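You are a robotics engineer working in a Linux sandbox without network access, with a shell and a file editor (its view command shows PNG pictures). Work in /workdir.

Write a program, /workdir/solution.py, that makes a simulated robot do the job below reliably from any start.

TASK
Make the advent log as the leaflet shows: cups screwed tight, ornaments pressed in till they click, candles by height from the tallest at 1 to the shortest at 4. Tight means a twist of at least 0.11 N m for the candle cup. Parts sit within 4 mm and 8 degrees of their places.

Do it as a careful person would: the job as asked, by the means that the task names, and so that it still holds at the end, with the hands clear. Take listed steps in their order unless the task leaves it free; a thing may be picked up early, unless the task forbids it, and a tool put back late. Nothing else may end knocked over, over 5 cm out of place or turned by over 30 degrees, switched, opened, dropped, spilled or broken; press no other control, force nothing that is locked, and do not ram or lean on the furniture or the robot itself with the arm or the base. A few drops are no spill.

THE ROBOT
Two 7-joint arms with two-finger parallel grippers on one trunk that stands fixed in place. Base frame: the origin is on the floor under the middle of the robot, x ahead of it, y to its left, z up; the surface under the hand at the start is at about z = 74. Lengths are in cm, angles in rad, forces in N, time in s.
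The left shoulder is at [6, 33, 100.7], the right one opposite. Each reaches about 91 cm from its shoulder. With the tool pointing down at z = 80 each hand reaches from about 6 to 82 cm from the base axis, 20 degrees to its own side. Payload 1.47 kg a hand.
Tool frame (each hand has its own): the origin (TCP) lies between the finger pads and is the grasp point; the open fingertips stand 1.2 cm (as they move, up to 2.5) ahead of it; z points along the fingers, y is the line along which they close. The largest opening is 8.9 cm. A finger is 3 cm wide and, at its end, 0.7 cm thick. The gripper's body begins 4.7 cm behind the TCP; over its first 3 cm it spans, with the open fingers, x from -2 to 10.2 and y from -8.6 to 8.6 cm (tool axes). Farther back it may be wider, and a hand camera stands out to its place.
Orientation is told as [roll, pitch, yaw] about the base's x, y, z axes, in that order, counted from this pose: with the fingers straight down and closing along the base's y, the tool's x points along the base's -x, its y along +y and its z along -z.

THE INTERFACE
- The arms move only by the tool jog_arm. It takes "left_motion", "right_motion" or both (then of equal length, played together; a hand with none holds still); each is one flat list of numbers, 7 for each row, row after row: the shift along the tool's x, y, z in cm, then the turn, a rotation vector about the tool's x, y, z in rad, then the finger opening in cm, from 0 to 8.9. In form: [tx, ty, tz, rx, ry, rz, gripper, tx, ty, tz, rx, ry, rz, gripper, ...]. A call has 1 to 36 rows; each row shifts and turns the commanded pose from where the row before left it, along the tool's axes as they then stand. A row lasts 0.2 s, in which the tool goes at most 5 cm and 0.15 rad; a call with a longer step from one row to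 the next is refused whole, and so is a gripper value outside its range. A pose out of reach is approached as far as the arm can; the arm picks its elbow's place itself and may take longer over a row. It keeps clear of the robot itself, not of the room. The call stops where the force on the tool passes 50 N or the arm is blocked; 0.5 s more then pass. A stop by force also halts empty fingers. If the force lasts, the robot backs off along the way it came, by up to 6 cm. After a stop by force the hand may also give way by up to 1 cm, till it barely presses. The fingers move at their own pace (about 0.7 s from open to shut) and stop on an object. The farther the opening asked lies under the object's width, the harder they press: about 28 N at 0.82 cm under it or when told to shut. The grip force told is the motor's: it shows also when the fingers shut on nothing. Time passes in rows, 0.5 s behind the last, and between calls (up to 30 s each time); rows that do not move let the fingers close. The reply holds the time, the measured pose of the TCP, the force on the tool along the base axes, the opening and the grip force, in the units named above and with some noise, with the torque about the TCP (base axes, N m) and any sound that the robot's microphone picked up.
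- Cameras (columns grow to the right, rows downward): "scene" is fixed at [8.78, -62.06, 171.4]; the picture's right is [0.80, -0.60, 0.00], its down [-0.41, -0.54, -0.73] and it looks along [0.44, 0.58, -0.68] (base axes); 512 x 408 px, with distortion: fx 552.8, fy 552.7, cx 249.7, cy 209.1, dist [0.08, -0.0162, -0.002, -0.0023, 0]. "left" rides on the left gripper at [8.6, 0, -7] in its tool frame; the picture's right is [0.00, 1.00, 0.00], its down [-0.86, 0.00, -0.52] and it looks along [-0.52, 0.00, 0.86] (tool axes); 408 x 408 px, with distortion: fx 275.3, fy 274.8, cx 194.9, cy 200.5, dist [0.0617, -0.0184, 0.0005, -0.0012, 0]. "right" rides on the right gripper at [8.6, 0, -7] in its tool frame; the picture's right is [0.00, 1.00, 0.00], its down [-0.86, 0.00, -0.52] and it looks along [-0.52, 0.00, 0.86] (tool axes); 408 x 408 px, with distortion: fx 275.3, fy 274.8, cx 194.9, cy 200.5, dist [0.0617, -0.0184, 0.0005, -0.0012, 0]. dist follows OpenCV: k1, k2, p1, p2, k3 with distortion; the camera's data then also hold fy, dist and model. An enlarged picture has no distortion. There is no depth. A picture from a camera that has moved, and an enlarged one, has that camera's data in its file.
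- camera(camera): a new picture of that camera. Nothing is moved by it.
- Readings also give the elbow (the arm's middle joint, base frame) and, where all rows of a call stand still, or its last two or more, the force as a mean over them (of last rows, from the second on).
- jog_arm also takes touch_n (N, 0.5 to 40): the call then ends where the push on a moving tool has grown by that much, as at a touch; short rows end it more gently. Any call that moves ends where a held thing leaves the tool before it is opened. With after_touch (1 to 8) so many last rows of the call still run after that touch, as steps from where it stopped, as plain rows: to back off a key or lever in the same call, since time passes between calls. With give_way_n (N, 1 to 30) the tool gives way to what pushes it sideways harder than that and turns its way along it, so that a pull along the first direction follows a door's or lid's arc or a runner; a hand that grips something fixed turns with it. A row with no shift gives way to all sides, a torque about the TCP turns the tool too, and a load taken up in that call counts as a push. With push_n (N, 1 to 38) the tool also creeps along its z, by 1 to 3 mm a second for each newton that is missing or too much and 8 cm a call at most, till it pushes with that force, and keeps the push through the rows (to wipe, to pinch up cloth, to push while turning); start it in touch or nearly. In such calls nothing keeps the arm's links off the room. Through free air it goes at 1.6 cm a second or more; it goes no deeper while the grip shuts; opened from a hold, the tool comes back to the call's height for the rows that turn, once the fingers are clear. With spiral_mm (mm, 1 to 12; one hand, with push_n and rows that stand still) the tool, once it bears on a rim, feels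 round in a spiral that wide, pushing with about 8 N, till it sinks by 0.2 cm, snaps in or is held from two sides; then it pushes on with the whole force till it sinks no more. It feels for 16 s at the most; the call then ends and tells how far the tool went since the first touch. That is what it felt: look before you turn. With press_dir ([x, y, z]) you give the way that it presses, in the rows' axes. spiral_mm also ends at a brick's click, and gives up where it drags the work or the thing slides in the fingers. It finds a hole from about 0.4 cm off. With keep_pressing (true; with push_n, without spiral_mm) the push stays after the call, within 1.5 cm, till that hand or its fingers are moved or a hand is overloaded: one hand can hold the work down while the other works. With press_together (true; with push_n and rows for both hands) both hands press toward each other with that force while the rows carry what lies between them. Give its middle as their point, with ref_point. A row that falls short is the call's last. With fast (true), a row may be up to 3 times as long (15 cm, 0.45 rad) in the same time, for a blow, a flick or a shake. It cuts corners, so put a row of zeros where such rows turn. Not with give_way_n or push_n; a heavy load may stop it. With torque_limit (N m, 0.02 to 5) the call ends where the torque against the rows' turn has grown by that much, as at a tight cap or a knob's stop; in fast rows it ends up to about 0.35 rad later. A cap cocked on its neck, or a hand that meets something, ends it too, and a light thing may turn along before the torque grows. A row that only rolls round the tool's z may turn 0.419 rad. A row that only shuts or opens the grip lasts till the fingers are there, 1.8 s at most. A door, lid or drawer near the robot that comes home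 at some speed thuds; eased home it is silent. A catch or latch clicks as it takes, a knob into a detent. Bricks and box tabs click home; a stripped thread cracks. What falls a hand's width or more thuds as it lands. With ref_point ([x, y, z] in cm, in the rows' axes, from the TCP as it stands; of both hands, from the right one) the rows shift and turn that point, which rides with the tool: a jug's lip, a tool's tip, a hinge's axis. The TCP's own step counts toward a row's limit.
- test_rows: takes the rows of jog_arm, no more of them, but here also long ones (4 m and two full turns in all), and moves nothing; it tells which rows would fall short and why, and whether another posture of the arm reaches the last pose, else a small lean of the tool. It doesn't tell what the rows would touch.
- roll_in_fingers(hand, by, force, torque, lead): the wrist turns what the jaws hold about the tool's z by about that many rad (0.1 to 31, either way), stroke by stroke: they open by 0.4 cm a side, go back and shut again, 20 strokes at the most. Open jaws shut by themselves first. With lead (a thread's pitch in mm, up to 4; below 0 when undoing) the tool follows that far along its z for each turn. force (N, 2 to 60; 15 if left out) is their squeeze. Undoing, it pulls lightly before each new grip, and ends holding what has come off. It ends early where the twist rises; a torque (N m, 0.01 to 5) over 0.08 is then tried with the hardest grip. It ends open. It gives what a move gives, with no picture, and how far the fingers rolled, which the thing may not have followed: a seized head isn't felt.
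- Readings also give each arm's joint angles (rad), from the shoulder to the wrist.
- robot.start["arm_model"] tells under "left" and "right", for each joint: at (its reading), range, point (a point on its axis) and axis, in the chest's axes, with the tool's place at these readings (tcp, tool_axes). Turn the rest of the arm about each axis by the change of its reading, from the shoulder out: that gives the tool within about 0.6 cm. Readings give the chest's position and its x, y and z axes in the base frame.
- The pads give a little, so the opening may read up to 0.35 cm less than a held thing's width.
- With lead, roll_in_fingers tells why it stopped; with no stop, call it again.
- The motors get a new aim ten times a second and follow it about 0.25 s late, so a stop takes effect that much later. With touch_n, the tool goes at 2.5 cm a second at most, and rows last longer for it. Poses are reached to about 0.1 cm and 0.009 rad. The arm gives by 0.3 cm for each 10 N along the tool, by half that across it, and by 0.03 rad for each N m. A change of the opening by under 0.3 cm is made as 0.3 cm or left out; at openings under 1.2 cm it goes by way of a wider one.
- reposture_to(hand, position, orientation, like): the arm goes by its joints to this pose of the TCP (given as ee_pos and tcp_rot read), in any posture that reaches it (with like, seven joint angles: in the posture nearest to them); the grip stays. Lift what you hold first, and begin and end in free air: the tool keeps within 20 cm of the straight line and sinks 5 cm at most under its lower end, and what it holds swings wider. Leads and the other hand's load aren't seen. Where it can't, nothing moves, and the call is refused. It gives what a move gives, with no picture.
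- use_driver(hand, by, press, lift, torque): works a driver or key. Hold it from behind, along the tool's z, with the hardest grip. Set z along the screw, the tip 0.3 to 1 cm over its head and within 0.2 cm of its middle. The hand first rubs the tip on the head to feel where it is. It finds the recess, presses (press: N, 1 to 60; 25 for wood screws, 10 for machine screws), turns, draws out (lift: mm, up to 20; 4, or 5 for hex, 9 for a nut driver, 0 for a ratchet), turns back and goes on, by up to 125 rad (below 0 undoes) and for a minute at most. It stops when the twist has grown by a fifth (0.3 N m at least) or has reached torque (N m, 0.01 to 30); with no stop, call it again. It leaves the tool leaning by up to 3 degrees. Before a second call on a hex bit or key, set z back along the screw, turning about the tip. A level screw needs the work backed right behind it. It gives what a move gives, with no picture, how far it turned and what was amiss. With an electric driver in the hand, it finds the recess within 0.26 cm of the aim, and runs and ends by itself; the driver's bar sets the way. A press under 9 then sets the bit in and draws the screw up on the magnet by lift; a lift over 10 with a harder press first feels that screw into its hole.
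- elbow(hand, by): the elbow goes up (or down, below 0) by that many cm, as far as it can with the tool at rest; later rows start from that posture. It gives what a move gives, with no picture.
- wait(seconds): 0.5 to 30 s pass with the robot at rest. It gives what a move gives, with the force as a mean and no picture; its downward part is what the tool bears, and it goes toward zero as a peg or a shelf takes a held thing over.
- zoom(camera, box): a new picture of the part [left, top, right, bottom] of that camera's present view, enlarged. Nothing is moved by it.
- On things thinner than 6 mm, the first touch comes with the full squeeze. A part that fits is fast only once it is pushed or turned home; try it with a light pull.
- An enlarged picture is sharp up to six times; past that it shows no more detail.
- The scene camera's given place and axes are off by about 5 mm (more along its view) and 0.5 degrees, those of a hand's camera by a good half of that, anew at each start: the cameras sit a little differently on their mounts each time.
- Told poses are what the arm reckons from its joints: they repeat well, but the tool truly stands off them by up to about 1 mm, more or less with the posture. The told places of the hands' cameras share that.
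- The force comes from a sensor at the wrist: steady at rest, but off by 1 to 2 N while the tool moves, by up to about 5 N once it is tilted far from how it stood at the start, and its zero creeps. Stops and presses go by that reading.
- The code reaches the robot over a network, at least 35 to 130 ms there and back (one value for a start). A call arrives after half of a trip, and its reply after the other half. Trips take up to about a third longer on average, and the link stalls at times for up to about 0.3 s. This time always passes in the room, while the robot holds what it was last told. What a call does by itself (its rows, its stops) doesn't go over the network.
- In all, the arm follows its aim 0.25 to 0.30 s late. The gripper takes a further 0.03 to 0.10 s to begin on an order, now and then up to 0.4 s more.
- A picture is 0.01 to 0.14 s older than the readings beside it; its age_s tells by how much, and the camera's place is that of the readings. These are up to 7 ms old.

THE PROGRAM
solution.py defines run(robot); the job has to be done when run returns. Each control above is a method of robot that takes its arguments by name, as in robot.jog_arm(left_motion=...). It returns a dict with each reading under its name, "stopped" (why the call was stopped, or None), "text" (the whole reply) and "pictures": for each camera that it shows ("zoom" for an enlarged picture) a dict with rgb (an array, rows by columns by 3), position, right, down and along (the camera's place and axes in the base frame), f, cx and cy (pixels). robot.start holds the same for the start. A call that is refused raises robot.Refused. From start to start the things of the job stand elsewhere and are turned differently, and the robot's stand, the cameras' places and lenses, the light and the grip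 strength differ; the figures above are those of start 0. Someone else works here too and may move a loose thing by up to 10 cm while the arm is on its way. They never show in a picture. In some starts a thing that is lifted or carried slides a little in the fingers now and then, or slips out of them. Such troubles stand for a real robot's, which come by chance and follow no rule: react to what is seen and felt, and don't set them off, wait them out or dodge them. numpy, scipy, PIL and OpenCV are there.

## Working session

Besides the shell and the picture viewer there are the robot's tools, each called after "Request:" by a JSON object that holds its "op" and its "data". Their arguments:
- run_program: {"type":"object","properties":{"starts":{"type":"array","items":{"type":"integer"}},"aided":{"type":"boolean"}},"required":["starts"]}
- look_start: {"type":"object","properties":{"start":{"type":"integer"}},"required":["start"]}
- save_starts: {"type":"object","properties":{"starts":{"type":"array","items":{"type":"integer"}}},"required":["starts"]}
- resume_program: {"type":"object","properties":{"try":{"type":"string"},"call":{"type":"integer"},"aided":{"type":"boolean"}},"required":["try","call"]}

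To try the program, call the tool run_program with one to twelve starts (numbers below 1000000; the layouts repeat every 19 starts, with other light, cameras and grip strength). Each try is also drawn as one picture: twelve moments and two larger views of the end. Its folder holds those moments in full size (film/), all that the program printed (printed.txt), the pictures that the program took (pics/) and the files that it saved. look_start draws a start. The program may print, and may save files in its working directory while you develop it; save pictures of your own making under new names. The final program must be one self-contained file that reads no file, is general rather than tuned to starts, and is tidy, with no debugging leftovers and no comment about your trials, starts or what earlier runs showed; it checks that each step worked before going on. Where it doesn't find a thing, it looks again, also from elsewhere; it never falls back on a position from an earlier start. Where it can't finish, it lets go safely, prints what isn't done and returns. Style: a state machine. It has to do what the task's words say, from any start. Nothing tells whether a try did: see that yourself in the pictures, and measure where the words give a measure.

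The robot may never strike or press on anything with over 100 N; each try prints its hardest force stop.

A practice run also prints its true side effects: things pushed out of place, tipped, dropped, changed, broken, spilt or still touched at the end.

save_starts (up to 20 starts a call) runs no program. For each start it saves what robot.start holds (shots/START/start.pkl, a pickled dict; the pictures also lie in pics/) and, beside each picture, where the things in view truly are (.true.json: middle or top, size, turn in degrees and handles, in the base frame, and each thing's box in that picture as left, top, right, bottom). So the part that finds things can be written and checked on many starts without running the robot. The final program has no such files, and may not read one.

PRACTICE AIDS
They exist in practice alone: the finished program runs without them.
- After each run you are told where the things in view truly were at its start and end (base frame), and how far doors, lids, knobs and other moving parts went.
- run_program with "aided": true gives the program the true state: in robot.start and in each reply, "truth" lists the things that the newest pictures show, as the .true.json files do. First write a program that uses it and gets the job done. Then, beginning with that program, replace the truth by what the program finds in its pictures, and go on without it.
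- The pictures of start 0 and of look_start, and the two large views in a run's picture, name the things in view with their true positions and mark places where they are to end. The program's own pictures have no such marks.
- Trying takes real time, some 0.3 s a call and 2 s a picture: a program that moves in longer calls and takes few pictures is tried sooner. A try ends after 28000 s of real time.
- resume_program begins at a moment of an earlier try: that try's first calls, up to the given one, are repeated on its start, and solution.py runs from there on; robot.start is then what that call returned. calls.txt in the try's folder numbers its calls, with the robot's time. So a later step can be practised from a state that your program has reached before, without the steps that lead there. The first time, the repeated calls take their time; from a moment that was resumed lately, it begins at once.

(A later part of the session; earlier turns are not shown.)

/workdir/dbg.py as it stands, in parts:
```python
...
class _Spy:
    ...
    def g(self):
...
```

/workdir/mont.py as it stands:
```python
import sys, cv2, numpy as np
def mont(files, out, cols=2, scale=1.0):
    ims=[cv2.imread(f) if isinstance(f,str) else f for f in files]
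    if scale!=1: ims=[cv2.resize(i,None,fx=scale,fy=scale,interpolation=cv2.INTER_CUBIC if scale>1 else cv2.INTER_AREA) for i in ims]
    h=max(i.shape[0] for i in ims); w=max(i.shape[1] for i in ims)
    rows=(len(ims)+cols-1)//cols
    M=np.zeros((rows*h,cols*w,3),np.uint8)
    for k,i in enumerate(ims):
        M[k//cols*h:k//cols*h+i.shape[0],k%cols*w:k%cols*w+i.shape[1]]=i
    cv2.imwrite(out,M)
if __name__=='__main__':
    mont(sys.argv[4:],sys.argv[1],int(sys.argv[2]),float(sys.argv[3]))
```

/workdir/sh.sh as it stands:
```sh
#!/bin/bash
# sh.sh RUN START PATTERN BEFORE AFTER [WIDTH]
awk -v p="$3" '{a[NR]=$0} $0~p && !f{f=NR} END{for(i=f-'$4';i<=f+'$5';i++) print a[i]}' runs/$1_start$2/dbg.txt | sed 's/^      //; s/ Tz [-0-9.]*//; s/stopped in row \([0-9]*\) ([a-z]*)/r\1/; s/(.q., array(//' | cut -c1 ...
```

Request:
{"op": "run_program", "data": {"starts": [317,318,320,321,323,303,304,310], "aided": true}}

```text
start 317: the program ran to its end; ended at 1167 s after 812 calls; force stops 0; side effects: none; picture: runs/026_start317/film.png
truly, at the start (base frame, cm): log slice middle [64.8, 3.8, 76.6], turned -93.0 degrees; tallest candle middle [72.3, 27.0, 80.6], turned 90.0 degrees; tall candle middle [72.3, 21.0, 79.4], turned 90.0 degrees; short candle middle [76.4, 36.9, 77.7], turned 147.0 degrees; shortest candle middle [65.8, 27.0, 76.9], turned 90.0 degrees; candle cup middle [63.0, 39.9, 75.4], turned 2.0 degrees; candle cup middle [53.9, 19.0, 75.9], turned 113.0 degrees; candle cup middle [67.9, -22.4, 77.0], turned 122.0 degrees; candle cup middle [72.8, -27.4, 77.0], turned 94.0 degrees; frosted cone middle [66.3, -27.9, 77.2], turned -86.0 degrees; wooden toadstool middle [50.4, -24.2, 75.8], turned -167.0 degrees; wooden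 toadstool middle [59.9, -28.4, 76.8], turned -86.0 degrees; star pick middle [83.1, -25.6, 74.7], turned -61.0 degrees; two-hook tree half middle [70.3, -75.0, 85.0], turned -90.0 degrees; candle board middle [65.8, 27.0, 74.8], turned -90.0 degrees; tree board middle [74.3, -75.5, 74.8], turned -90.0 degrees
truly, at the end (base frame, cm): log slice middle [64.8, 3.8, 76.6], turned -92.0 degrees; tallest candle middle [69.7, 8.3, 86.0], turned 72.0 degrees; tall candle middle [69.3, -1.1, 84.7], turned 67.0 degrees; short candle middle [60.0, -0.7, 83.5], turned 107.0 degrees; shortest candle middle [60.3, 8.6, 82.2], turned 67.0 degrees; candle cup middle [69.7, 8.3, 79.9], turned -7.0 degrees; candle cup middle [60.3, 8.7, 79.9], turned 179.0 degrees; candle cup middle [69.3, -1.1, 79.9], turned 142.0 degrees; candle cup middle [59.9, -0.7, 79.9], turned 137.0 degrees; frosted cone middle [57.0, 4.1, 80.2], turned -65.0 degrees; frosted cone middle [72.6, 3.5, 80.2], turned -91.0 degrees; wooden toadstool middle [64.5, -4.0, 79.8], turned 136.0 degrees; wooden toadstool middle [65.1, 11.6, 79.8], turned -5.0 degrees; star pick middle [64.8, 3.8, 82.9], turned -92.0 degrees; candle board middle [65.8, 27.0, 74.8], turned -90.0 degrees; pick board middle [65.9, -21.9, 74.8], turned -86.0 degrees
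The advent log is made.
t 1168 cpu 74

start 318: the program ran to its end; ended at 1317 s after 872 calls; force stops 0; side effects: none; picture: runs/026_start318/film.png
truly, at the start (base frame, cm): log slice middle [61.6, 8.6, 76.6], turned -89.0 degrees; tallest candle middle [66.3, 31.9, 80.6], turned 92.0 degrees; tall candle middle [66.5, 25.9, 79.4], turned 92.0 degrees; short candle middle [66.0, 37.9, 78.1], turned 92.0 degrees; shortest candle middle [59.8, 31.7, 76.9], turned 92.0 degrees; candle cup middle [53.2, 34.6, 77.0], turned 161.0 degrees; candle cup middle [46.0, 27.3, 75.4], turned 90.0 degrees; candle cup middle [70.3, -7.0, 77.0], turned 86.0 degrees; candle cup middle [75.1, -21.0, 75.4], turned 93.0 degrees; frosted cone middle [48.8, -8.0, 75.4], turned -140.0 degrees; frosted cone middle [60.9, -21.0, 77.2], turned -89.0 degrees; wooden toadstool middle [60.7, -9.0, 76.8], turned -89.0 degrees; wooden toadstool middle [49.8, -25.6, 75.7], turned -144.0 degrees; star pick middle [67.3, -14.9, 79.9], turned -89.0 degrees; candle board middle [59.8, 31.7, 74.8], turned -88.0 degrees; pick board middle [60.8, -15.0, 74.8], turned -89.0 degrees
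truly, at the end (base frame, cm): log slice middle [61.4, 8.7, 76.6], turned -89.0 degrees; tallest candle middle [66.0, 13.5, 86.0], turned 74.0 degrees; tall candle middle [66.2, 4.1, 84.7], turned 73.0 degrees; short candle middle [56.8, 3.9, 83.5], turned 60.0 degrees; shortest candle middle [56.6, 13.3, 82.2], turned 71.0 degrees; candle cup middle [66.0, 13.5, 79.9], turned 155.0 degrees; candle cup middle [66.2, 4.1, 79.9], turned -24.0 degrees; candle cup middle [56.8, 3.9, 79.9], turned 106.0 degrees; candle cup middle [56.6, 13.3, 79.9], turned 121.0 degrees; frosted cone middle [69.2, 8.9, 80.2], turned 92.0 degrees; frosted cone middle [53.6, 8.5, 80.2], turned -56.0 degrees; wooden toadstool middle [61.2, 16.5, 79.8], turned -64.0 degrees; wooden toadstool middle [61.6, 0.9, 79.8], turned -103.0 degrees; star pick middle [61.4, 8.7, 82.9], turned -87.0 degrees; candle board middle [59.8, 31.7, 74.8], turned -88.0 degrees; pick board middle [60.8, -15.0, 74.8], turned -90.0 degrees
The advent log is made.
t 1317 cpu 92

start 320: the program ran to its end; ended at 1245 s after 871 calls; force stops 0; side effects: none; picture: runs/026_start320/film.png
truly, at the start (base frame, cm): log slice middle [59.8, -7.0, 76.6], turned -90.0 degrees; tallest candle middle [67.6, 20.3, 80.6], turned 78.0 degrees; tall candle middle [66.3, 14.4, 79.4], turned 78.0 degrees; short candle middle [68.8, 26.1, 78.1], turned 78.0 degrees; shortest candle middle [61.2, 21.6, 76.9], turned 78.0 degrees; candle cup middle [56.9, 24.9, 77.0], turned 39.0 degrees; candle cup middle [53.5, 10.6, 75.4], turned 175.0 degrees; candle cup middle [69.1, -20.1, 75.9], turned 131.0 degrees; candle cup middle [66.9, -34.8, 77.0], turned 89.0 degrees; frosted cone middle [47.5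, -29.7, 75.5], turned 147.0 degrees; frosted cone middle [60.8, -37.0, 77.2], turned -90.0 degrees; wooden toadstool middle [60.8, -25.0, 76.8], turned -90.0 degrees; wooden toadstool middle [54.3, -37.0, 76.8], turned -90.0 degrees; star pick middle [51.4, -20.0, 74.7], turned -67.0 degrees; candle board middle [61.2, 21.6, 74.8], turned -102.0 degrees; pick board middle [60.8, -31.0, 74.8], turned -90.0 degrees
truly, at the end (base frame, cm): log slice middle [59.8, -7.0, 76.6], turned -90.0 degrees; tallest candle middle [64.5, -2.4, 86.0], turned 51.0 degrees; tall candle middle [64.5, -11.8, 84.7], turned 58.0 degrees; short candle middle [55.1, -11.7, 83.5], turned 34.0 degrees; shortest candle middle [55.1, -2.3, 82.2], turned 49.0 degrees; candle cup middle [64.5, -2.4, 79.9], turned 24.0 degrees; candle cup middle [55.1, -2.3, 79.9], turned 157.0 degrees; candle cup middle [55.1, -11.7, 79.9], turned 106.0 degrees; candle cup middle [64.5, -11.8, 79.9], turned 125.0 degrees; frosted cone middle [52.0, -7.0, 80.2], turned 136.0 degrees; frosted cone middle [67.6, -7.1, 80.2], turned -60.0 degrees; wooden toadstool middle [59.8, -14.8, 79.8], turned -74.0 degrees; wooden toadstool middle [59.9, 0.8, 79.8], turned -55.0 degrees; star pick middle [59.8, -7.0, 82.9], turned 89.0 degrees; pick board middle [60.8, -31.0, 74.8], turned -90.0 degrees; candle board middle [61.2, 21.6, 74.8], turned -102.0 degrees
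grasp: the cup was not caught well
The advent log is made.
t 1245 cpu 102

start 321: the program ran to its end; ended at 1515 s after 1008 calls; force stops 0; side effects: none; picture: runs/026_start321/film.png
truly, at the start (base frame, cm): log slice middle [68.7, 3.2, 76.6], turned -88.0 degrees; tallest candle middle [73.5, 27.7, 80.6], turned 93.0 degrees; tall candle middle [73.8, 21.7, 79.4], turned 93.0 degrees; short candle middle [73.2, 33.7, 78.1], turned 93.0 degrees; shortest candle middle [67.0, 27.4, 76.9], turned 93.0 degrees; candle cup middle [61.6, 34.3, 77.0], turned -61.0 degrees; candle cup middle [61.3, 23.2, 77.0], turned 173.0 degrees; candle cup middle [80.4, -16.4, 75.4], turned -77.0 degrees; candle cup middle [68.0, -22.1, 77.0], turned 100.0 degrees; frosted cone middle [51.0, -13.2, 75.4], turned 176.0 degrees; frosted cone middle [65.8, -27.0, 77.2], turned -90.0 degrees; wooden toadstool middle [51.8, -17.6, 76.3], turned 152.0 degrees; wooden toadstool middle [61.0, -32.4, 75.7], turned -18.0 degrees; star pick middle [72.3, -21.0, 79.9], turned -90.0 degrees; candle board middle [67.0, 27.4, 74.8], turned -87.0 degrees; two-hook tree half middle [70.3, -74.9, 85.0], turned -90.0 degrees
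truly, at the end (base frame, cm): log slice middle [68.7, 3.3, 76.6], turned -88.0 degrees; tallest candle middle [73.3, 8.1, 86.0], turned 70.0 degrees; tall candle middle [73.6, -1.3, 84.7], turned 62.0 degrees; short candle middle [64.2, -1.6, 83.5], turned 54.0 degrees; shortest candle middle [63.9, 7.8, 82.2], turned 68.0 degrees; candle cup middle [73.3, 8.1, 79.9], turned -55.0 degrees; candle cup middle [63.9, 7.8, 79.9], turned 170.0 degrees; candle cup middle [73.5, -1.3, 79.9], turned -168.0 degrees; candle cup middle [64.1, -1.6, 79.9], turned 125.0 degrees; frosted cone middle [60.9, 3.0, 80.2], turned -72.0 degrees; frosted cone middle [76.5, 3.5, 80.2], turned -125.0 degrees; wooden toadstool middle [68.5, 11.1, 79.8], turned -14.0 degrees; wooden toadstool middle [68.9, -4.5, 79.8], turned 136.0 degrees; star pick middle [68.7, 3.3, 82.9], turned -88.0 degrees; candle board middle [67.0, 27.4, 74.8], turned -87.0 degrees; pick board middle [65.8, -21.0, 74.8], turned -90.0 degrees
The advent log is made.
t 1515 cpu 84

start 323: the program ran to its end; ended at 1141 s after 757 calls; force stops 0; side effects: none; picture: runs/026_start323/film.png
truly, at the start (base frame, cm): log slice middle [66.1, 6.5, 76.6], turned -88.0 degrees; tallest candle middle [71.6, 31.5, 80.6], turned 86.0 degrees; tall candle middle [71.2, 25.6, 79.4], turned 86.0 degrees; short candle middle [76.9, 33.9, 77.7], turned -1.0 degrees; shortest candle middle [65.1, 32.0, 76.9], turned 86.0 degrees; candle cup middle [57.9, 41.0, 77.0], turned 76.0 degrees; candle cup middle [58.6, 24.2, 77.0], turned -83.0 degrees; candle cup middle [72.7, -10.5, 77.0], turned 92.0 degrees; candle cup middle [76.2, -24.9, 77.0], turned -107.0 degrees; frosted cone middle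 [59.7, -11.0, 77.2], turned -88.0 degrees; frosted cone middle [66.6, -22.7, 77.2], turned -88.0 degrees; wooden toadstool middle [66.2, -10.7, 76.8], turned -88.0 degrees; wooden toadstool middle [60.2, -23.0, 76.8], turned -88.0 degrees; star pick middle [72.9, -16.5, 79.9], turned -88.0 degrees; candle board middle [65.1, 32.0, 74.8], turned -94.0 degrees; two-hook tree half middle [70.3, -69.9, 85.0], turned -90.0 degrees
truly, at the end (base frame, cm): log slice middle [65.7, 6.4, 76.6], turned -89.0 degrees; tallest candle middle [70.3, 11.2, 86.0], turned 63.0 degrees; tall candle middle [70.5, 1.8, 84.7], turned 73.0 degrees; short candle middle [61.1, 1.6, 83.5], turned -34.0 degrees; shortest candle middle [60.9, 11.1, 82.2], turned 66.0 degrees; candle cup middle [70.3, 11.2, 79.9], turned 56.0 degrees; candle cup middle [61.1, 1.6, 79.9], turned -89.0 degrees; candle cup middle [60.9, 11.0, 79.9], turned 124.0 degrees; candle cup middle [70.5, 1.8, 79.9], turned -80.0 degrees; frosted cone middle [57.9, 6.3, 80.2], turned -72.0 degrees; frosted cone middle [73.5, 6.6, 80.2], turned -118.0 degrees; wooden toadstool middle [65.9, -1.4, 79.8], turned -85.0 degrees; wooden toadstool middle [65.5, 14.2, 79.8], turned -38.0 degrees; star pick middle [65.7, 6.4, 82.9], turned -88.0 degrees; candle board middle [65.1, 32.0, 74.8], turned -94.0 degrees
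grasp: the fingers did not get to their place
The advent log is made.
t 1141 cpu 86

start 303: the program ran to its end; ended at 1323 s after 895 calls; force stops 0; side effects: none; picture: runs/026_start303/film.png
truly, at the start (base frame, cm): log slice middle [57.0, 0.3, 76.6], turned -89.0 degrees; tallest candle middle [68.4, 24.5, 80.6], turned 100.0 degrees; tall candle middle [69.5, 18.6, 79.4], turned 100.0 degrees; short candle middle [67.3, 30.5, 78.1], turned 100.0 degrees; shortest candle middle [62.0, 23.4, 76.9], turned 100.0 degrees; candle cup middle [54.2, 29.7, 77.0], turned -138.0 degrees; candle cup middle [56.7, 16.3, 77.0], turned 100.0 degrees; candle cup middle [62.9, -26.5, 77.0], turned 52.0 degrees; candle cup middle [68.6, -39.0, 75.4], turned 5.0 degrees; frosted cone middle [54.3, -20.0, 77.2], turned -90.0 degrees; frosted cone middle [72.4, -10.3, 75.4], turned 122.0 degrees; wooden toadstool middle [60.8, -20.0, 76.8], turned -90.0 degrees; wooden toadstool middle [74.0, -25.0, 76.3], turned 26.0 degrees; star pick middle [67.3, -26.0, 79.9], turned -90.0 degrees; candle board middle [62.0, 23.4, 74.8], turned -80.0 degrees; two-hook tree half middle [65.3, -79.9, 85.0], turned -90.0 degrees
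truly, at the end (base frame, cm): log slice middle [57.0, 0.3, 76.6], turned -89.0 degrees; tallest candle middle [61.6, 5.0, 86.0], turned 75.0 degrees; tall candle middle [61.8, -4.4, 84.7], turned 79.0 degrees; short candle middle [52.4, -4.5, 83.5], turned 60.0 degrees; shortest candle middle [52.2, 4.9, 82.2], turned 72.0 degrees; candle cup middle [61.8, -4.4, 79.9], turned -159.0 degrees; candle cup middle [61.6, 5.0, 79.9], turned 101.0 degrees; candle cup middle [52.2, 4.9, 79.9], turned 84.0 degrees; candle cup middle [52.4, -4.5, 79.9], turned 15.0 degrees; frosted cone middle [49.2, 0.1, 80.2], turned -67.0 degrees; frosted cone middle [64.8, 0.4, 80.2], turned -83.0 degrees; wooden toadstool middle [57.1, -7.5, 79.8], turned -73.0 degrees; wooden toadstool middle [56.9, 8.0, 79.8], turned -165.0 degrees; star pick middle [57.0, 0.3, 82.9], turned -90.0 degrees; pick board middle [60.8, -26.0, 74.8], turned -90.0 degrees; candle board middle [62.0, 23.4, 74.8], turned -80.0 degrees
The advent log is made.
t 1322 cpu 95

start 304: the program ran to its end; ended at 1267 s after 840 calls; force stops 0; side effects: none; picture: runs/026_start304/film.png
truly, at the start (base frame, cm): log slice middle [66.1, 6.5, 76.6], turned -88.0 degrees; tallest candle middle [71.6, 31.5, 80.6], turned 86.0 degrees; tall candle middle [71.2, 25.6, 79.4], turned 86.0 degrees; short candle middle [76.9, 33.9, 77.7], turned -1.0 degrees; shortest candle middle [65.1, 32.0, 76.9], turned 86.0 degrees; candle cup middle [57.9, 41.0, 77.0], turned 76.0 degrees; candle cup middle [58.6, 24.2, 77.0], turned -83.0 degrees; candle cup middle [72.7, -10.5, 77.0], turned 92.0 degrees; candle cup middle [76.2, -24.9, 77.0], turned -107.0 degrees; frosted cone middle [59.7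, -11.0, 77.2], turned -88.0 degrees; frosted cone middle [66.6, -22.7, 77.2], turned -88.0 degrees; wooden toadstool middle [66.2, -10.7, 76.8], turned -88.0 degrees; wooden toadstool middle [60.2, -23.0, 76.8], turned -88.0 degrees; star pick middle [72.9, -16.5, 79.9], turned -88.0 degrees; candle board middle [65.1, 32.0, 74.8], turned -94.0 degrees; pick board middle [66.4, -16.7, 74.8], turned -88.0 degrees
truly, at the end (base frame, cm): log slice middle [65.8, 6.6, 76.6], turned -89.0 degrees; tallest candle middle [70.4, 11.4, 86.0], turned 62.0 degrees; tall candle middle [70.6, 2.0, 84.7], turned 74.0 degrees; short candle middle [61.2, 1.7, 83.5], turned -45.0 degrees; shortest candle middle [61.0, 11.2, 82.2], turned 72.0 degrees; candle cup middle [70.4, 11.4, 79.9], turned 53.0 degrees; candle cup middle [61.2, 1.8, 79.9], turned -91.0 degrees; candle cup middle [61.0, 11.1, 79.9], turned 120.0 degrees; candle cup middle [70.6, 2.0, 79.9], turned -92.0 degrees; frosted cone middle [58.0, 6.4, 80.2], turned -83.0 degrees; frosted cone middle [73.6, 6.7, 80.2], turned -110.0 degrees; wooden toadstool middle [66.0, -1.2, 79.8], turned -74.0 degrees; wooden toadstool middle [65.6, 14.4, 79.8], turned -32.0 degrees; star pick middle [65.8, 6.6, 82.9], turned -88.0 degrees; candle board middle [65.1, 32.0, 74.8], turned -94.0 degrees
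grasp: the fingers did not get to their place
approach: the short candle is not where it was
The advent log is made.
t 1268 cpu 91

start 310: the program ran to its end; ended at 1737 s after 1272 calls; force stops 0; side effects: none; picture: runs/026_start310/film.png
truly, at the start (base frame, cm): log slice middle [64.0, -7.1, 76.6], turned 6.0 degrees; tallest candle middle [70.8, 19.1, 80.6], turned 97.0 degrees; tall candle middle [71.5, 13.1, 79.4], turned 97.0 degrees; short candle middle [77.0, 25.7, 77.7], turned 154.0 degrees; shortest candle middle [64.4, 18.3, 76.9], turned 97.0 degrees; candle cup middle [59.7, 25.9, 77.0], turned -179.0 degrees; candle cup middle [59.8, 13.1, 77.0], turned 146.0 degrees; candle cup middle [77.7, -25.3, 75.4], turned -117.0 degrees; candle cup middle [67.5, -30.8, 77.0], turned 80.0 degrees; frosted cone middle [78.2, -30.0, 75.5], turned 51.0 degrees; frosted cone middle [83.0, -43.2, 75.5], turned -71.0 degrees; wooden toadstool middle [65.8, -25.0, 76.8], turned -90.0 degrees; wooden toadstool middle [59.3, -37.0, 76.8], turned -90.0 degrees; star pick middle [72.3, -31.0, 79.9], turned -90.0 degrees; pick board middle [65.8, -31.0, 74.8], turned -90.0 degrees; candle board middle [64.4, 18.3, 74.8], turned -83.0 degrees
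truly, at the end (base frame, cm): log slice middle [64.0, -7.1, 76.6], turned 6.0 degrees; tallest candle middle [58.8, -2.9, 86.0], turned 74.0 degrees; tall candle middle [68.2, -1.9, 84.7], turned 85.0 degrees; short candle middle [69.1, -11.3, 83.5], turned 143.0 degrees; shortest candle middle [59.8, -12.2, 82.2], turned 76.0 degrees; candle cup middle [68.2, -1.9, 79.9], turned 155.0 degrees; candle cup middle [58.8, -2.9, 79.9], turned 145.0 degrees; candle cup middle [59.8, -12.2, 79.9], turned 67.0 degrees; candle cup middle [69.2, -11.3, 79.9], turned 103.0 degrees; frosted cone middle [64.8, -14.8, 80.2], turned -41.0 degrees; frosted cone middle [63.2, 0.7, 80.2], turned 108.0 degrees; wooden toadstool middle [56.2, -7.9, 79.8], turned -74.0 degrees; wooden toadstool middle [71.8, -6.3, 79.8], turned -78.0 degrees; star pick middle [64.0, -7.1, 82.9], turned 6.0 degrees; pick board middle [65.8, -31.0, 74.8], turned -90.0 degrees; candle board middle [64.4, 18.3, 74.8], turned -83.0 degrees
carry: the right arm was stopped on its way or lost its load
nudge: the fingers did not get to their place
nudge: the fingers did not get to their place
nudge: the fingers did not get to their place
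nudge: the fingers did not get to their place
nudge: the fingers did not get to their place
The advent log is made.
t 1737 cpu 160
```

```bash
cd /workdir && cp final_024.py solution.py && ./sh.sh 026 323 '!! grasp' 14 8 210; echo; ./sh.sh 026 304 '!! grasp' 9 2 210; grep -n "PLAN\|!!" runs/026_start323/dbg.txt | cut -c1-150
```

```text
#105 158 jog l  [61.53, 1.64, 82.37] [  0.  -0. -57.] F [0.0, -0.3, 0.1] w 2.92   
#106 159 jog l  [61.53, 1.64, 82.37] [  0.  -0. -57.] F [0.1, -0.1, 0.1] w 4.0   
#107 160 jog l  [61.53, 1.64, 82.37] [  0.  -0. -57.] F [0.0, -0.2, 0.1] w 4.0   
#108 161 jog l  [61.53, 1.64, 86.37] [  0.  -0. -57.] F [0.0, -0.1, -0.1] w 4.0   
CHOOSE t=161 cpu=24
  PLAN cup [ 73. -11.  77.] 0 right -> SLOT [61.1 11.  78.8] lean 7 w 2.9 hold [0.07 0.   3.26] cost 1.0 = 0.6 0.0 0.3
APPROACH t=161 cpu=26
#109 166 rep l  [36.0, 32.94, 105.44] [  0. -24. -20.] F [0.5, 0.0, 0.3] w 4.0 [-0.16, -0.96,  0.02,  2.65,  0.24,  1.1 ,  2.58]))  
#110 168 jog r  [36.01, -32.95, 105.42] [  0. -24.  20.] F [0.1, 0.0, -0.3] w 4.43   
#111 170 rep r  [72.24, -11.34, 88.8] [-0. -7. 68.] F [0.3, 0.5, -0.4] w 4.43 [0.27, 0.84, 0.03, 1.06, 0.08, 1.17, 2.22]))  
#112 171 rep r  [72.29, -11.4, 85.89] [-0. -7. 68.] F [0.2, -0.1, 0.3] w 4.43 [0.27, 0.86, 0.03, 1.11, 0.08, 1.09, 2.21]))  
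  confirm d5 cup moved [0.   0.01 0.  ] c [ 72.6  -10.53  77.  ] err [-0.1  -0.03  0.  ] tilt 0.0 true 0 [9.03 9.16]
GRASP t=171 cpu=26
#114 175 jog r {'touch_n': 6} [72.72, -10.43, 79.29] [-1. -7. 68.] F [-0.1, 1.0, 5.0] w 4.43   
  !! grasp Trouble('the fingers did not get to their place')
RECOVER t=175 cpu=26
#115 176 jog r  [72.72, -10.42, 79.28] [-1. -7. 68.] F [-0.3, 1.1, 4.8] w 4.43   
#116 178 jog r  [72.22, -11.42, 85.76] [-0. -7. 68.] F [0.3, -0.1, -0.6] w 4.43   
SURVEY t=178 cpu=26
#117 179 rep r  [72.18, -11.32, 88.76] [-0. -7. 68.] F [0.4, -0.5, -0.5] w 4.43 [0.28, 0.83, 0.01, 1.07, 0.09, 1.16, 2.21]))  
#118 182 rep r  [35.98, -32.89, 105.4] [  0. -24.  20.] F [0.1, -0.4, -0.6] w 4.43 [-0.15, -0.97,  0.02,  2.66,  0.23,  1.09,  2.58]))  
#119 184 rep l  [48.92, 26.84, 103.53] [  0.   3. -30.] F [-0.2, -0.2, 0.2] w 4.0 [ 0.12, -0.11,  0.03,  1.96, -0.02,  1.34,  2.78]))  
#120 186 jog l  [49.03, 26.78, 103.64] [  0.   3. -30.] F [-0.2, -0.2, 0.2] w 8.88   

  PLAN cup [ 73. -11.  77.] 0 right -> SLOT [61.3 11.  78.8] lean 7 w 2.9 hold [0.07 0.   3.26] cost 1.0 = 0.6 0.0 0.3
APPROACH t=169 cpu=22
#105 172 rep l  [36.04, 32.86, 105.33] [  0. -24. -20.] F [0.5, -0.1, -0.4] w 4.4 [-0.16, -0.96,  0.02,  2.65,  0.24,  1.09,  2.58]))  
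#106 173 jog r  [61.52, 1.78, 86.22] [  0.  -0. 105.] F [0.0, 0.0, 0.1] w 4.44   
#107 174 rep r  [61.51, 1.71, 89.08] [  0.  -0. 105.] F [-0.1, 0.2, 0.3] w 4.44 [ 1.  ,  0.85, -0.74,  1.2 ,  0.56,  1.29,  1.6 ]))  
#108 176 rep r  [72.52, -11.47, 85.79] [ 0. -7. 78.] F [-0.2, -0.4, -0.3] w 4.44 [0.28, 0.9 , 0.  , 1.04, 0.12, 1.15, 2.01]))  
  confirm d5 cup moved [-0.06  0.09  0.  ] c [ 72.7  -10.45  77.  ] err [-0.    0.05  0.  ] tilt 0.0 true 0 [8.45 8.5 ]
GRASP t=176 cpu=23
#110 180 jog r {'touch_n': 6} [72.87, -10.3, 79.25] [-0. -7. 78.] F [-0.1, 1.1, 4.8] w 4.44   
  !! grasp Trouble('the fingers did not get to their place')
RECOVER t=180 cpu=23
#111 180 jog r  [72.88, -10.32, 79.24] [-0. -7. 78.] F [0.1, 1.1, 4.8] w 4.44   
32:  PLAN cup [59. 24. 77.] 0 left -> SLOT [61.5  1.6 78.8] lean 0 w 2.9 hold [0.   0.   3.27] cost 0.5 = 0.5 0.0 0.0
98:  PLAN cup [ 73. -11.  77.] 0 right -> SLOT [61.1 11.  78.8] lean 7 w 2.9 hold [0.07 0.   3.26] cost 1.0 = 0.6 0.0 0.3
107:  !! grasp Trouble('the fingers did not get to their place')
145:  PLAN cup [ 73. -11.  77.] 0 right -> SLOT [61.1 11.  78.8] lean 7 w 2.9 hold [0.07 0.   3.26] cost 1.0 = 0.6 0.0 0.3
208:  PLAN cup [58. 41. 77.] 0 left -> SLOT [70.5 11.4 78.8] lean 0 w 2.9 hold [0.   0.   3.27] cost 0.5 = 0.5 0.0 -0.0
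274:  PLAN cup [ 76. -25.  77.] 0 right -> SLOT [70.8  2.  78.8] lean 14 w 2.9 hold [0.31 0.   3.93] cost 1.2 = 1.1 0.1 0.1
374:  PLAN cone [ 60. -11.  77.] 0 right -> SLOT [58.2  6.2 77.9] lean 0 w 2.88 hold [0.   0.   4.12] cost 1.2 = 1.1 0.1 0.0
419:  PLAN cone [ 67. -23.  77.] 0 right -> SLOT [73.4  6.6 77.9] lean 22 w 2.88 hold [0.74 0.   4.32] cost 3.5 = 2.3 0.9 0.2
467:  PLAN toadstool [ 66. -11.  78.] 0 right -> SLOT [65.8 -1.3 77.9] lean 0 w 3.28 hold [0.   0.   4.14] cost 0.6 = 0.6 0.0 0.0
519:  PLAN toadstool [ 60. -23.  78.] 0 right -> SLOT [65.5 14.2 77.9] lean 22 w 3.28 hold [0.54 0.   4.54] cost 2.5 = 1.4 0.2 0.8
575:  PLAN star [ 73. -17.  83.] 0 right -> SLOT [65.6  6.4 77.9] lean 14 w 0.79 hold [0.36 0.   9.74] cost 1.4 = 1.2 0.1 0.1
621:  PLAN shortest candle [65. 32. 77.] 0 left -> SLOT [60.9 11.1 79.7] lean 0 w 1.97 hold [0.  0.  4.5] cost 1.5 = 0.9 0.0 0.6
670:  PLAN short candle [77. 34. 78.] 0 left -> SLOT [61.   1.7 79.7] lean 7 w 1.97 hold [0.48 0.   5.85] cost 1.4 = 1.4 0.0 0.0
707:  PLAN tall candle [71. 26. 79.] 0 left -> SLOT [70.5  1.9 79.7] lean 14 w 1.97 hold [0.36 0.   8.35] cost 1.4 = 1.2 0.1 0.1
745:  PLAN tallest candle [72. 32. 81.] 0 left -> SLOT [70.3 11.2 79.7] lean 14 w 1.97 hold [ 0.36  0.   10.85] cost 1.4 = 1.2 0.1 0.1
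```

```bash
cd /workdir && grep -n "PLAN\|!!" runs/026_start310/dbg.txt | cut -c1-150 | head -24; ./sh.sh 026 310 '!! carry' 16 4 210; ./sh.sh 026 310 '!! nudge' 8 4 210
```

```text
32:  PLAN cup [60. 13. 77.] 0 left -> SLOT [58.9 -2.9 78.8] lean 0 w 2.9 hold [0.   0.   3.27] cost 0.5 = 0.5 0.0 -0.0
98:  PLAN cup [ 68. -31.  77.] 0 right -> SLOT [ 69.2 -11.3  78.8] lean 0 w 2.9 hold [0.   0.   3.27] cost 0.5 = 0.5 0.0 0.0
170:  PLAN cup [ 78. -25.  75.] 0 right -> SLOT [ 59.9 -12.3  78.8] lean 7 w 2.9 hold [0.23 0.   4.55] cost 3.0 = 1.7 1.3 0.0
183:  !! carry Trouble('the right arm was stopped on its way or lost its load')
222:  PLAN cup [60. 26. 77.] 0 left -> SLOT [68.2 -1.9 78.8] lean 7 w 2.9 hold [0.07 0.   3.26] cost 0.7 = 0.6 0.0 0.0
293:  PLAN cup [ 80. -13.  75.] 85 right -> up [ 44. -20.  74.] lean 63 w 2.9 hold [1.8  0.   3.28] cost 5.6 = 3.2 0.5 1.9
322:  PLAN cup [ 44. -20.  75.] 0 right -> SLOT [ 59.8 -12.2  78.8] lean 7 w 2.9 hold [0.07 0.   3.26] cost 0.7 = 0.6 0.0 0.0
392:  PLAN cone [ 83. -43.  75.] 106 right -> lie [ 44.  -17.4  76.1] lean 115 w 2.88 hold [1.78 0.   1.67] cost 5.6 = 3.8 1.7 0.0
417:  PLAN cone [ 44. -20.  75.] 106 right -> SLOT [63.2  0.6 77.9] lean 63 w 2.88 hold [1.75 0.   3.39] cost 8.0 = 3.2 2.2 2.4
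518:  !! nudge Trouble('the fingers did not get to their place')
566:  !! nudge Trouble('the fingers did not get to their place')
614:  !! nudge Trouble('the fingers did not get to their place')
662:  !! nudge Trouble('the fingers did not get to their place')
710:  !! nudge Trouble('the fingers did not get to their place')
800:  PLAN cone [ 79. -31.  75.] 85 right -> lie [ 44.  -22.6  76.1] lean 92 w 2.88 hold [ 1.99 -0.    3.13] cost 7.2 = 4.5 2.4 0.3
824:  PLAN cone [ 44. -20.  75.] 107 right -> SLOT [ 64.8 -14.8  77.9] lean 45 w 2.88 hold [1.6  0.   3.68] cost 7.9 = 3.1 2.9 1.7
872:  PLAN toadstool [ 66. -25.  78.] 0 right -> SLOT [56.3 -7.9 77.9] lean 0 w 3.28 hold [0.   0.   4.14] cost 0.6 = 0.6 0.0 0.0
929:  PLAN toadstool [ 59. -37.  78.] 0 right -> SLOT [71.8 -6.3 77.9] lean 7 w 3.28 hold [0.18 0.   4.63] cost 1.1 = 1.1 0.0 0.0
991:  PLAN star [ 72. -31.  83.] 0 right -> SLOT [64.  -7.1 77.9] lean 0 w 0.79 hold [0.   0.   9.78] cost 1.0 = 0.9 0.0 0.0
1035:  PLAN shortest candle [64. 18. 77.] 0 left -> SLOT [ 59.8 -12.2  79.7] lean 7 w 1.97 hold [0.24 0.   4.98] cost 2.4 = 2.0 0.0 0.4
1085:  PLAN short candle [77. 26. 78.] 0 left -> SLOT [ 69.2 -11.3  79.7] lean 22 w 1.97 hold [0.61 0.   5.12] cost 2.1 = 1.4 0.2 0.5
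1139:  PLAN tall candle [72. 13. 79.] 0 left -> SLOT [68.3 -1.9 79.7] lean 14 w 1.97 hold [0.36 0.   8.35] cost 1.4 = 1.2 0.1 0.1
1175:  PLAN tallest candle [71. 19. 81.] 0 left -> SLOT [58.9 -2.9 79.7] lean 14 w 1.97 hold [ 0.36  0.   10.85] cost 1.4 = 1.2 0.1 0.1
#173 275 jog r  [69.14, -11.25, 82.37] [ 0.  0. -2.] F [-0.6, -0.1, 0.1] w 4.04   
#174 276 jog r  [69.12, -11.29, 86.38] [ 0.  0. -2.] F [-0.5, 0.2, -0.3] w 4.04   
CHOOSE t=276 cpu=28
  PLAN cup [ 78. -25.  75.] 0 right -> SLOT [ 59.9 -12.3  78.8] lean 7 w 2.9 hold [0.23 0.   4.55] cost 3.0 = 1.7 1.3 0.0
APPROACH t=276 cpu=29
#175 278 rep l  [36.02, 32.93, 105.39] [  0. -23. -20.] F [0.0, -0.2, 0.5] w 8.88 [-0.17, -0.96,  0.03,  2.65,  0.24,  1.1 ,  2.57]))  
#176 279 jog r  [69.13, -11.29, 86.38] [ 0.  0. -2.] F [-0.5, 0.1, -0.2] w 4.44   
#177 283 rep r  [76.63, -25.53, 85.54] [   0.    7. -170.] F [-0.8, 0.8, 0.1] w 4.44 [ 0.12,  0.88, -0.02,  1.09,  0.02,  1.05, -0.09]))  
  confirm d9 cup moved [ 0.04 -0.02  0.  ] c [ 77.71 -25.36  75.4 ] err [ 0.01 -0.06  0.  ] tilt 0.0 true 0 [8.03 8.36]
GRASP t=283 cpu=29
#179 287 jog r {'touch_n': 6} [77.48, -25.43, 78.52] [   0.    7. -169.] F [-0.7, 0.8, 0.3] w 4.44   
#180 288 jog r  [77.47, -25.4, 78.48] [   0.    7. -169.] F [-1.0, 0.4, 0.3] w 2.92   
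#181 290 jog r {'touch_n': 12} [77.4, -25.4, 80.99] [   0.    7. -169.] F [-0.7, 0.7, -0.8] w 2.92   
CARRY t=290 cpu=29
#182 291 rep r  [77.38, -25.42, 83.9] [   0.    7. -169.] F [-0.7, 0.4, -0.9] w 2.92 [ 0.11,  0.94, -0.02,  1.04,  0.02,  1.05, -0.09]))  
#183 293 rep r  [67.44, -16.69, 85.47] [  -0.    7. -163.] F [-2.7, -2.9, -1.7] w 0.0 [ 0.24,  0.59,  0.02,  1.59, -0.01,  0.84, -0.03])) stopped (right): the held thing left the tool 
  !! carry Trouble('the right arm was stopped on its way or lost its load')
RECOVER t=293 cpu=29
SURVEY t=293 cpu=29
#184 297 rep r  [36.03, -32.91, 105.41] [  0. -24.  20.] F [-1.3, 1.7, -0.1] w 0.0 [-0.16, -0.96,  0.02,  2.65,  0.24,  1.1 ,  2.58]))  
#185 298 rep l  [49.02, 26.73, 103.6] [ -0.   3. -30.] F [-0.2, -0.4, 0.3] w 8.88 [ 0.13, -0.11,  0.02,  1.95, -0.02,  1.35,  2.77]))  
#519 791 rep r  [78.59, -30.46, 85.71] [  0.   9. 180.] F [-0.8, 1.1, -0.7] w 8.88 [ 0.02,  0.92,  0.02,  1.03, -0.03,  1.03,  0.05]))  
  examine d30 cone c [ 78.32 -30.73  75.44] err [ 0.02 -0.03  0.04] tilt 88.7 true 88 [12.9  14.99]
NUDGE t=791 cpu=72
#521 794 rep l  [36.01, 32.92, 105.4] [  0. -24. -20.] F [-0.1, -0.5, 0.2] w 8.88 [-0.16, -0.96,  0.02,  2.65,  0.24,  1.1 ,  2.58]))  
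#522 795 jog r  [78.6, -30.45, 85.78] [  0.   9. 180.] F [-0.8, 1.1, -0.7] w 0.0   
#523 799 rep r  [76.24, -28.31, 85.43] [-16.  -0.  45.] F [-0.8, 2.0, -0.8] w 0.0 [ 0.15,  0.8 , -0.04,  1.26, -0.24,  0.92,  2.62]))  
#524 801 rep r  [76.25, -28.26, 82.52] [-16.  -0.  45.] F [-0.9, 2.0, -0.7] w 0.0 [ 0.15,  0.84, -0.05,  1.28, -0.25,  0.86,  2.63]))  
#525 803 jog r {'touch_n': 6} [76.34, -28.2, 79.43] [-16.   0.  45.] F [-1.0, 2.3, 0.4] w 0.0  r9: TOUCH 
  !! nudge Trouble('the fingers did not get to their place')
RECOVER t=803 cpu=74
#526 805 jog r  [76.3, -28.24, 79.43] [-16.  -0.  45.] F [-1.1, 2.6, 1.9] w 0.0   
#527 806 jog r  [76.12, -28.35, 82.24] [-16.  -0.  45.] F [-1.0, 2.0, -0.7] w 0.0   
SURVEY t=806 cpu=74
```

```bash
cd /workdir && cat src/b_parts.py | sed -n 1,87p | grep -n -i "star" ; cat > /tmp/c.py <<'E'
import numpy as np, re
from scipy.spatial.transform import Rotation as Ro
FD=np.diag([-1.,1,-1])
def tool(p,a): return np.array(p),Ro.from_euler('xyz',a,degrees=True).as_matrix()@FD
for name,p,a,star in [('323',(72.72,-10.43,79.29),(-1,-7,68),(72.9,-16.5)),('304',(72.87,-10.3,79.25),(0,-7,78),(72.9,-16.5)),('310',(76.34,-28.2,79.43),(-16,0,45),(72.3,-31.0))]:
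    P,R=tool(p,a)
    for z in (85.35,):
        print(name,(R.T@(np.array([*star,z])-P)).round(2))
E
python3 /tmp/c.py; grep -n "^GRASP" -B3 -A3 runs/026_start323/dbg.txt | sed -n 17,24p | cut -c1-170; grep -B1 '!! nudge' runs/026_start310/dbg.txt | grep jog | cut -c1-150; grep -n "^NUDGE" -A9 runs/026_start310/dbg.txt | tail -22 | grep jog | cut -c1-150; grep -n "star" runs/026_start310/dbg.txt | head -8 | cut -c1-120
```

```text
29:def star_points(middle, outer, inner, thickness):
55:STAR = Kind('star', 'brass',
57:             *star_points(8.33, 2.56, 1.17, 0.78)],
61:KIT = [CUP] * 4 + [CONE] * 2 + [TOADSTOOL] * 2 + [STAR] + CANDLES
85:        if self.kind is STAR:
323 [ 4.78 -2.56 -6.65]
304 [ 5.27 -1.32 -6.79]
310 [ 4.84 -0.79 -5.93]
148-      #169 240 jog r  [36.01, -32.95, 105.38] [  0. -24.  20.] F [-0.1, 0.2, -0.2] Tz -0.02 w 4.4   
149-      #170 243 rep r  [71.92, -9.89, 85.82] [  0.   7. 140.] F [0.2, 0.1, -0.3] Tz -0.01 w 4.4 ('q', array([ 0.37,  0.89,  0.01,  1.04, -0.12,  1.15,  1.12]))  
150-  confirm d6 cup moved [0.04 0.   0.  ] c [ 72.64 -10.51  77.  ] err [-0.06 -0.01  0.  ] tilt 0.0 true 0 [8.68 8.69]
151:GRASP t=243 cpu=43
152-      #172 247 jog r {'touch_n': 6} [72.57, -10.45, 78.83] [  0.   7. 140.] F [0.3, 0.0, -0.1] Tz 0.0 w 4.4   
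153-      #173 248 jog r  [72.55, -10.45, 78.81] [  0.   7. 140.] F [-0.2, 0.0, -0.3] Tz -0.01 w 2.83   
154-      #174 250 jog r {'touch_n': 12} [72.54, -10.48, 81.21] [  0.   7. 140.] F [0.3, 0.1, -1.2] Tz -0.01 w 2.83   
--
      #525 803 jog r {'touch_n': 6} [76.34, -28.2, 79.43] [-16.   0.  45.] F [-1.0, 2.3, 0.4] Tz -0.05 w 0.0  stopped in row 9 (right): TOUCH 
      #588 872 jog r {'touch_n': 6} [76.31, -28.18, 79.43] [-16.   0.  45.] F [-1.3, 2.5, 0.9] Tz -0.04 w 0.0  stopped in row 8 (right): TOUCH 
      #651 941 jog r {'touch_n': 6} [76.32, -28.16, 79.4] [-16.   0.  45.] F [-1.1, 2.6, 0.8] Tz -0.05 w 0.0  stopped in row 8 (right): TOUCH 
      #714 1009 jog r {'touch_n': 6} [76.34, -28.21, 79.43] [-16.   0.  45.] F [-1.0, 2.8, 0.4] Tz -0.06 w 0.0  stopped in row 9 (right): TOUCH 
      #777 1078 jog r {'touch_n': 6} [76.32, -28.27, 79.31] [-16.   0.  45.] F [-1.6, 2.5, -0.9] Tz -0.03 w 0.0  stopped in row 9 (right): TOUCH 
706-      #774 1071 jog r  [78.62, -30.47, 85.71] [ -0.   9. 180.] F [-1.2, 1.4, -0.8] Tz -0.02 w 0.0   
709-      #777 1078 jog r {'touch_n': 6} [76.32, -28.27, 79.31] [-16.   0.  45.] F [-1.6, 2.5, -0.9] Tz -0.03 w 0.0  stopped in row 9 (right): TOUCH 
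712-      #778 1079 jog r  [76.23, -28.32, 79.39] [-16.   0.  45.] F [-1.3, 2.7, -0.8] Tz -0.04 w 0.0   
713-      #779 1080 jog r  [76.09, -28.3, 82.53] [-16.   0.  45.] F [-1.5, 2.6, -1.3] Tz -0.05 w 0.0   
754-      #837 1141 jog r  [78.63, -30.39, 85.59] [  0.   9. 180.] F [-1.3, 1.5, -0.9] Tz -0.04 w 0.0   
757-      #840 1148 jog r {'touch_n': 6} [76.21, -28.31, 78.4] [-16.   0.  45.] F [-1.1, 2.8, -0.5] Tz -0.05 w 0.0   
758-      #841 1151 jog r {'touch_n': 5} [77.98, -29.84, 78.88] [-16.  -0.  45.] F [-1.1, 2.7, -0.5] Tz -0.05 w 0.0  stopped in row 10 (right): TOUCH 
759-      #842 1152 jog r  [77.64, -29.42, 78.8] [-16.  -0.  45.] F [-1.3, 2.7, -1.0] Tz -0.04 w 0.0   
760-      #843 1152 jog r  [77.66, -29.41, 78.84] [-16.  -0.  45.] F [-1.4, 2.7, -0.6] Tz -0.04 w 0.0   
761-      #844 1154 jog r  [77.66, -29.42, 82.84] [-16.  -0.  45.] F [-1.2, 2.7, -0.7] Tz -0.05 w 0.0   
30:    star [ 72.31 -30.96  82.83] 0
214:    star [ 72.32 -30.95  82.83] 0
504:    star [ 72.31 -30.95  82.83] 0
553:    star [ 72.33 -30.98  82.83] 0
601:    star [ 72.33 -31.01  82.83] 0
649:    star [ 72.34 -30.98  82.83] 0
697:    star [ 72.34 -31.02  82.83] 0
745:    star [ 72.29 -30.96  82.83] 0
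```

```bash
cd /workdir && python3 - <<'E'
import cv2, glob
from mont import mont
a=cv2.imread(sorted(glob.glob('runs/025_start316/film/11_*.png'))[-1])[60:280,150:370]
b=cv2.imread(sorted(glob.glob('runs/025_start321/film/11_*.png'))[-1])[70:290,60:280]
c=cv2.imread(sorted(glob.glob('runs/025_start312/film/11_*.png'))[-1])[130:370,60:300]
mont([cv2.resize(x,(600,600),interpolation=cv2.INTER_CUBIC) for x in (a,b,c)],'/tmp/g.png',3,1)
E
```

```text
(no output)
```

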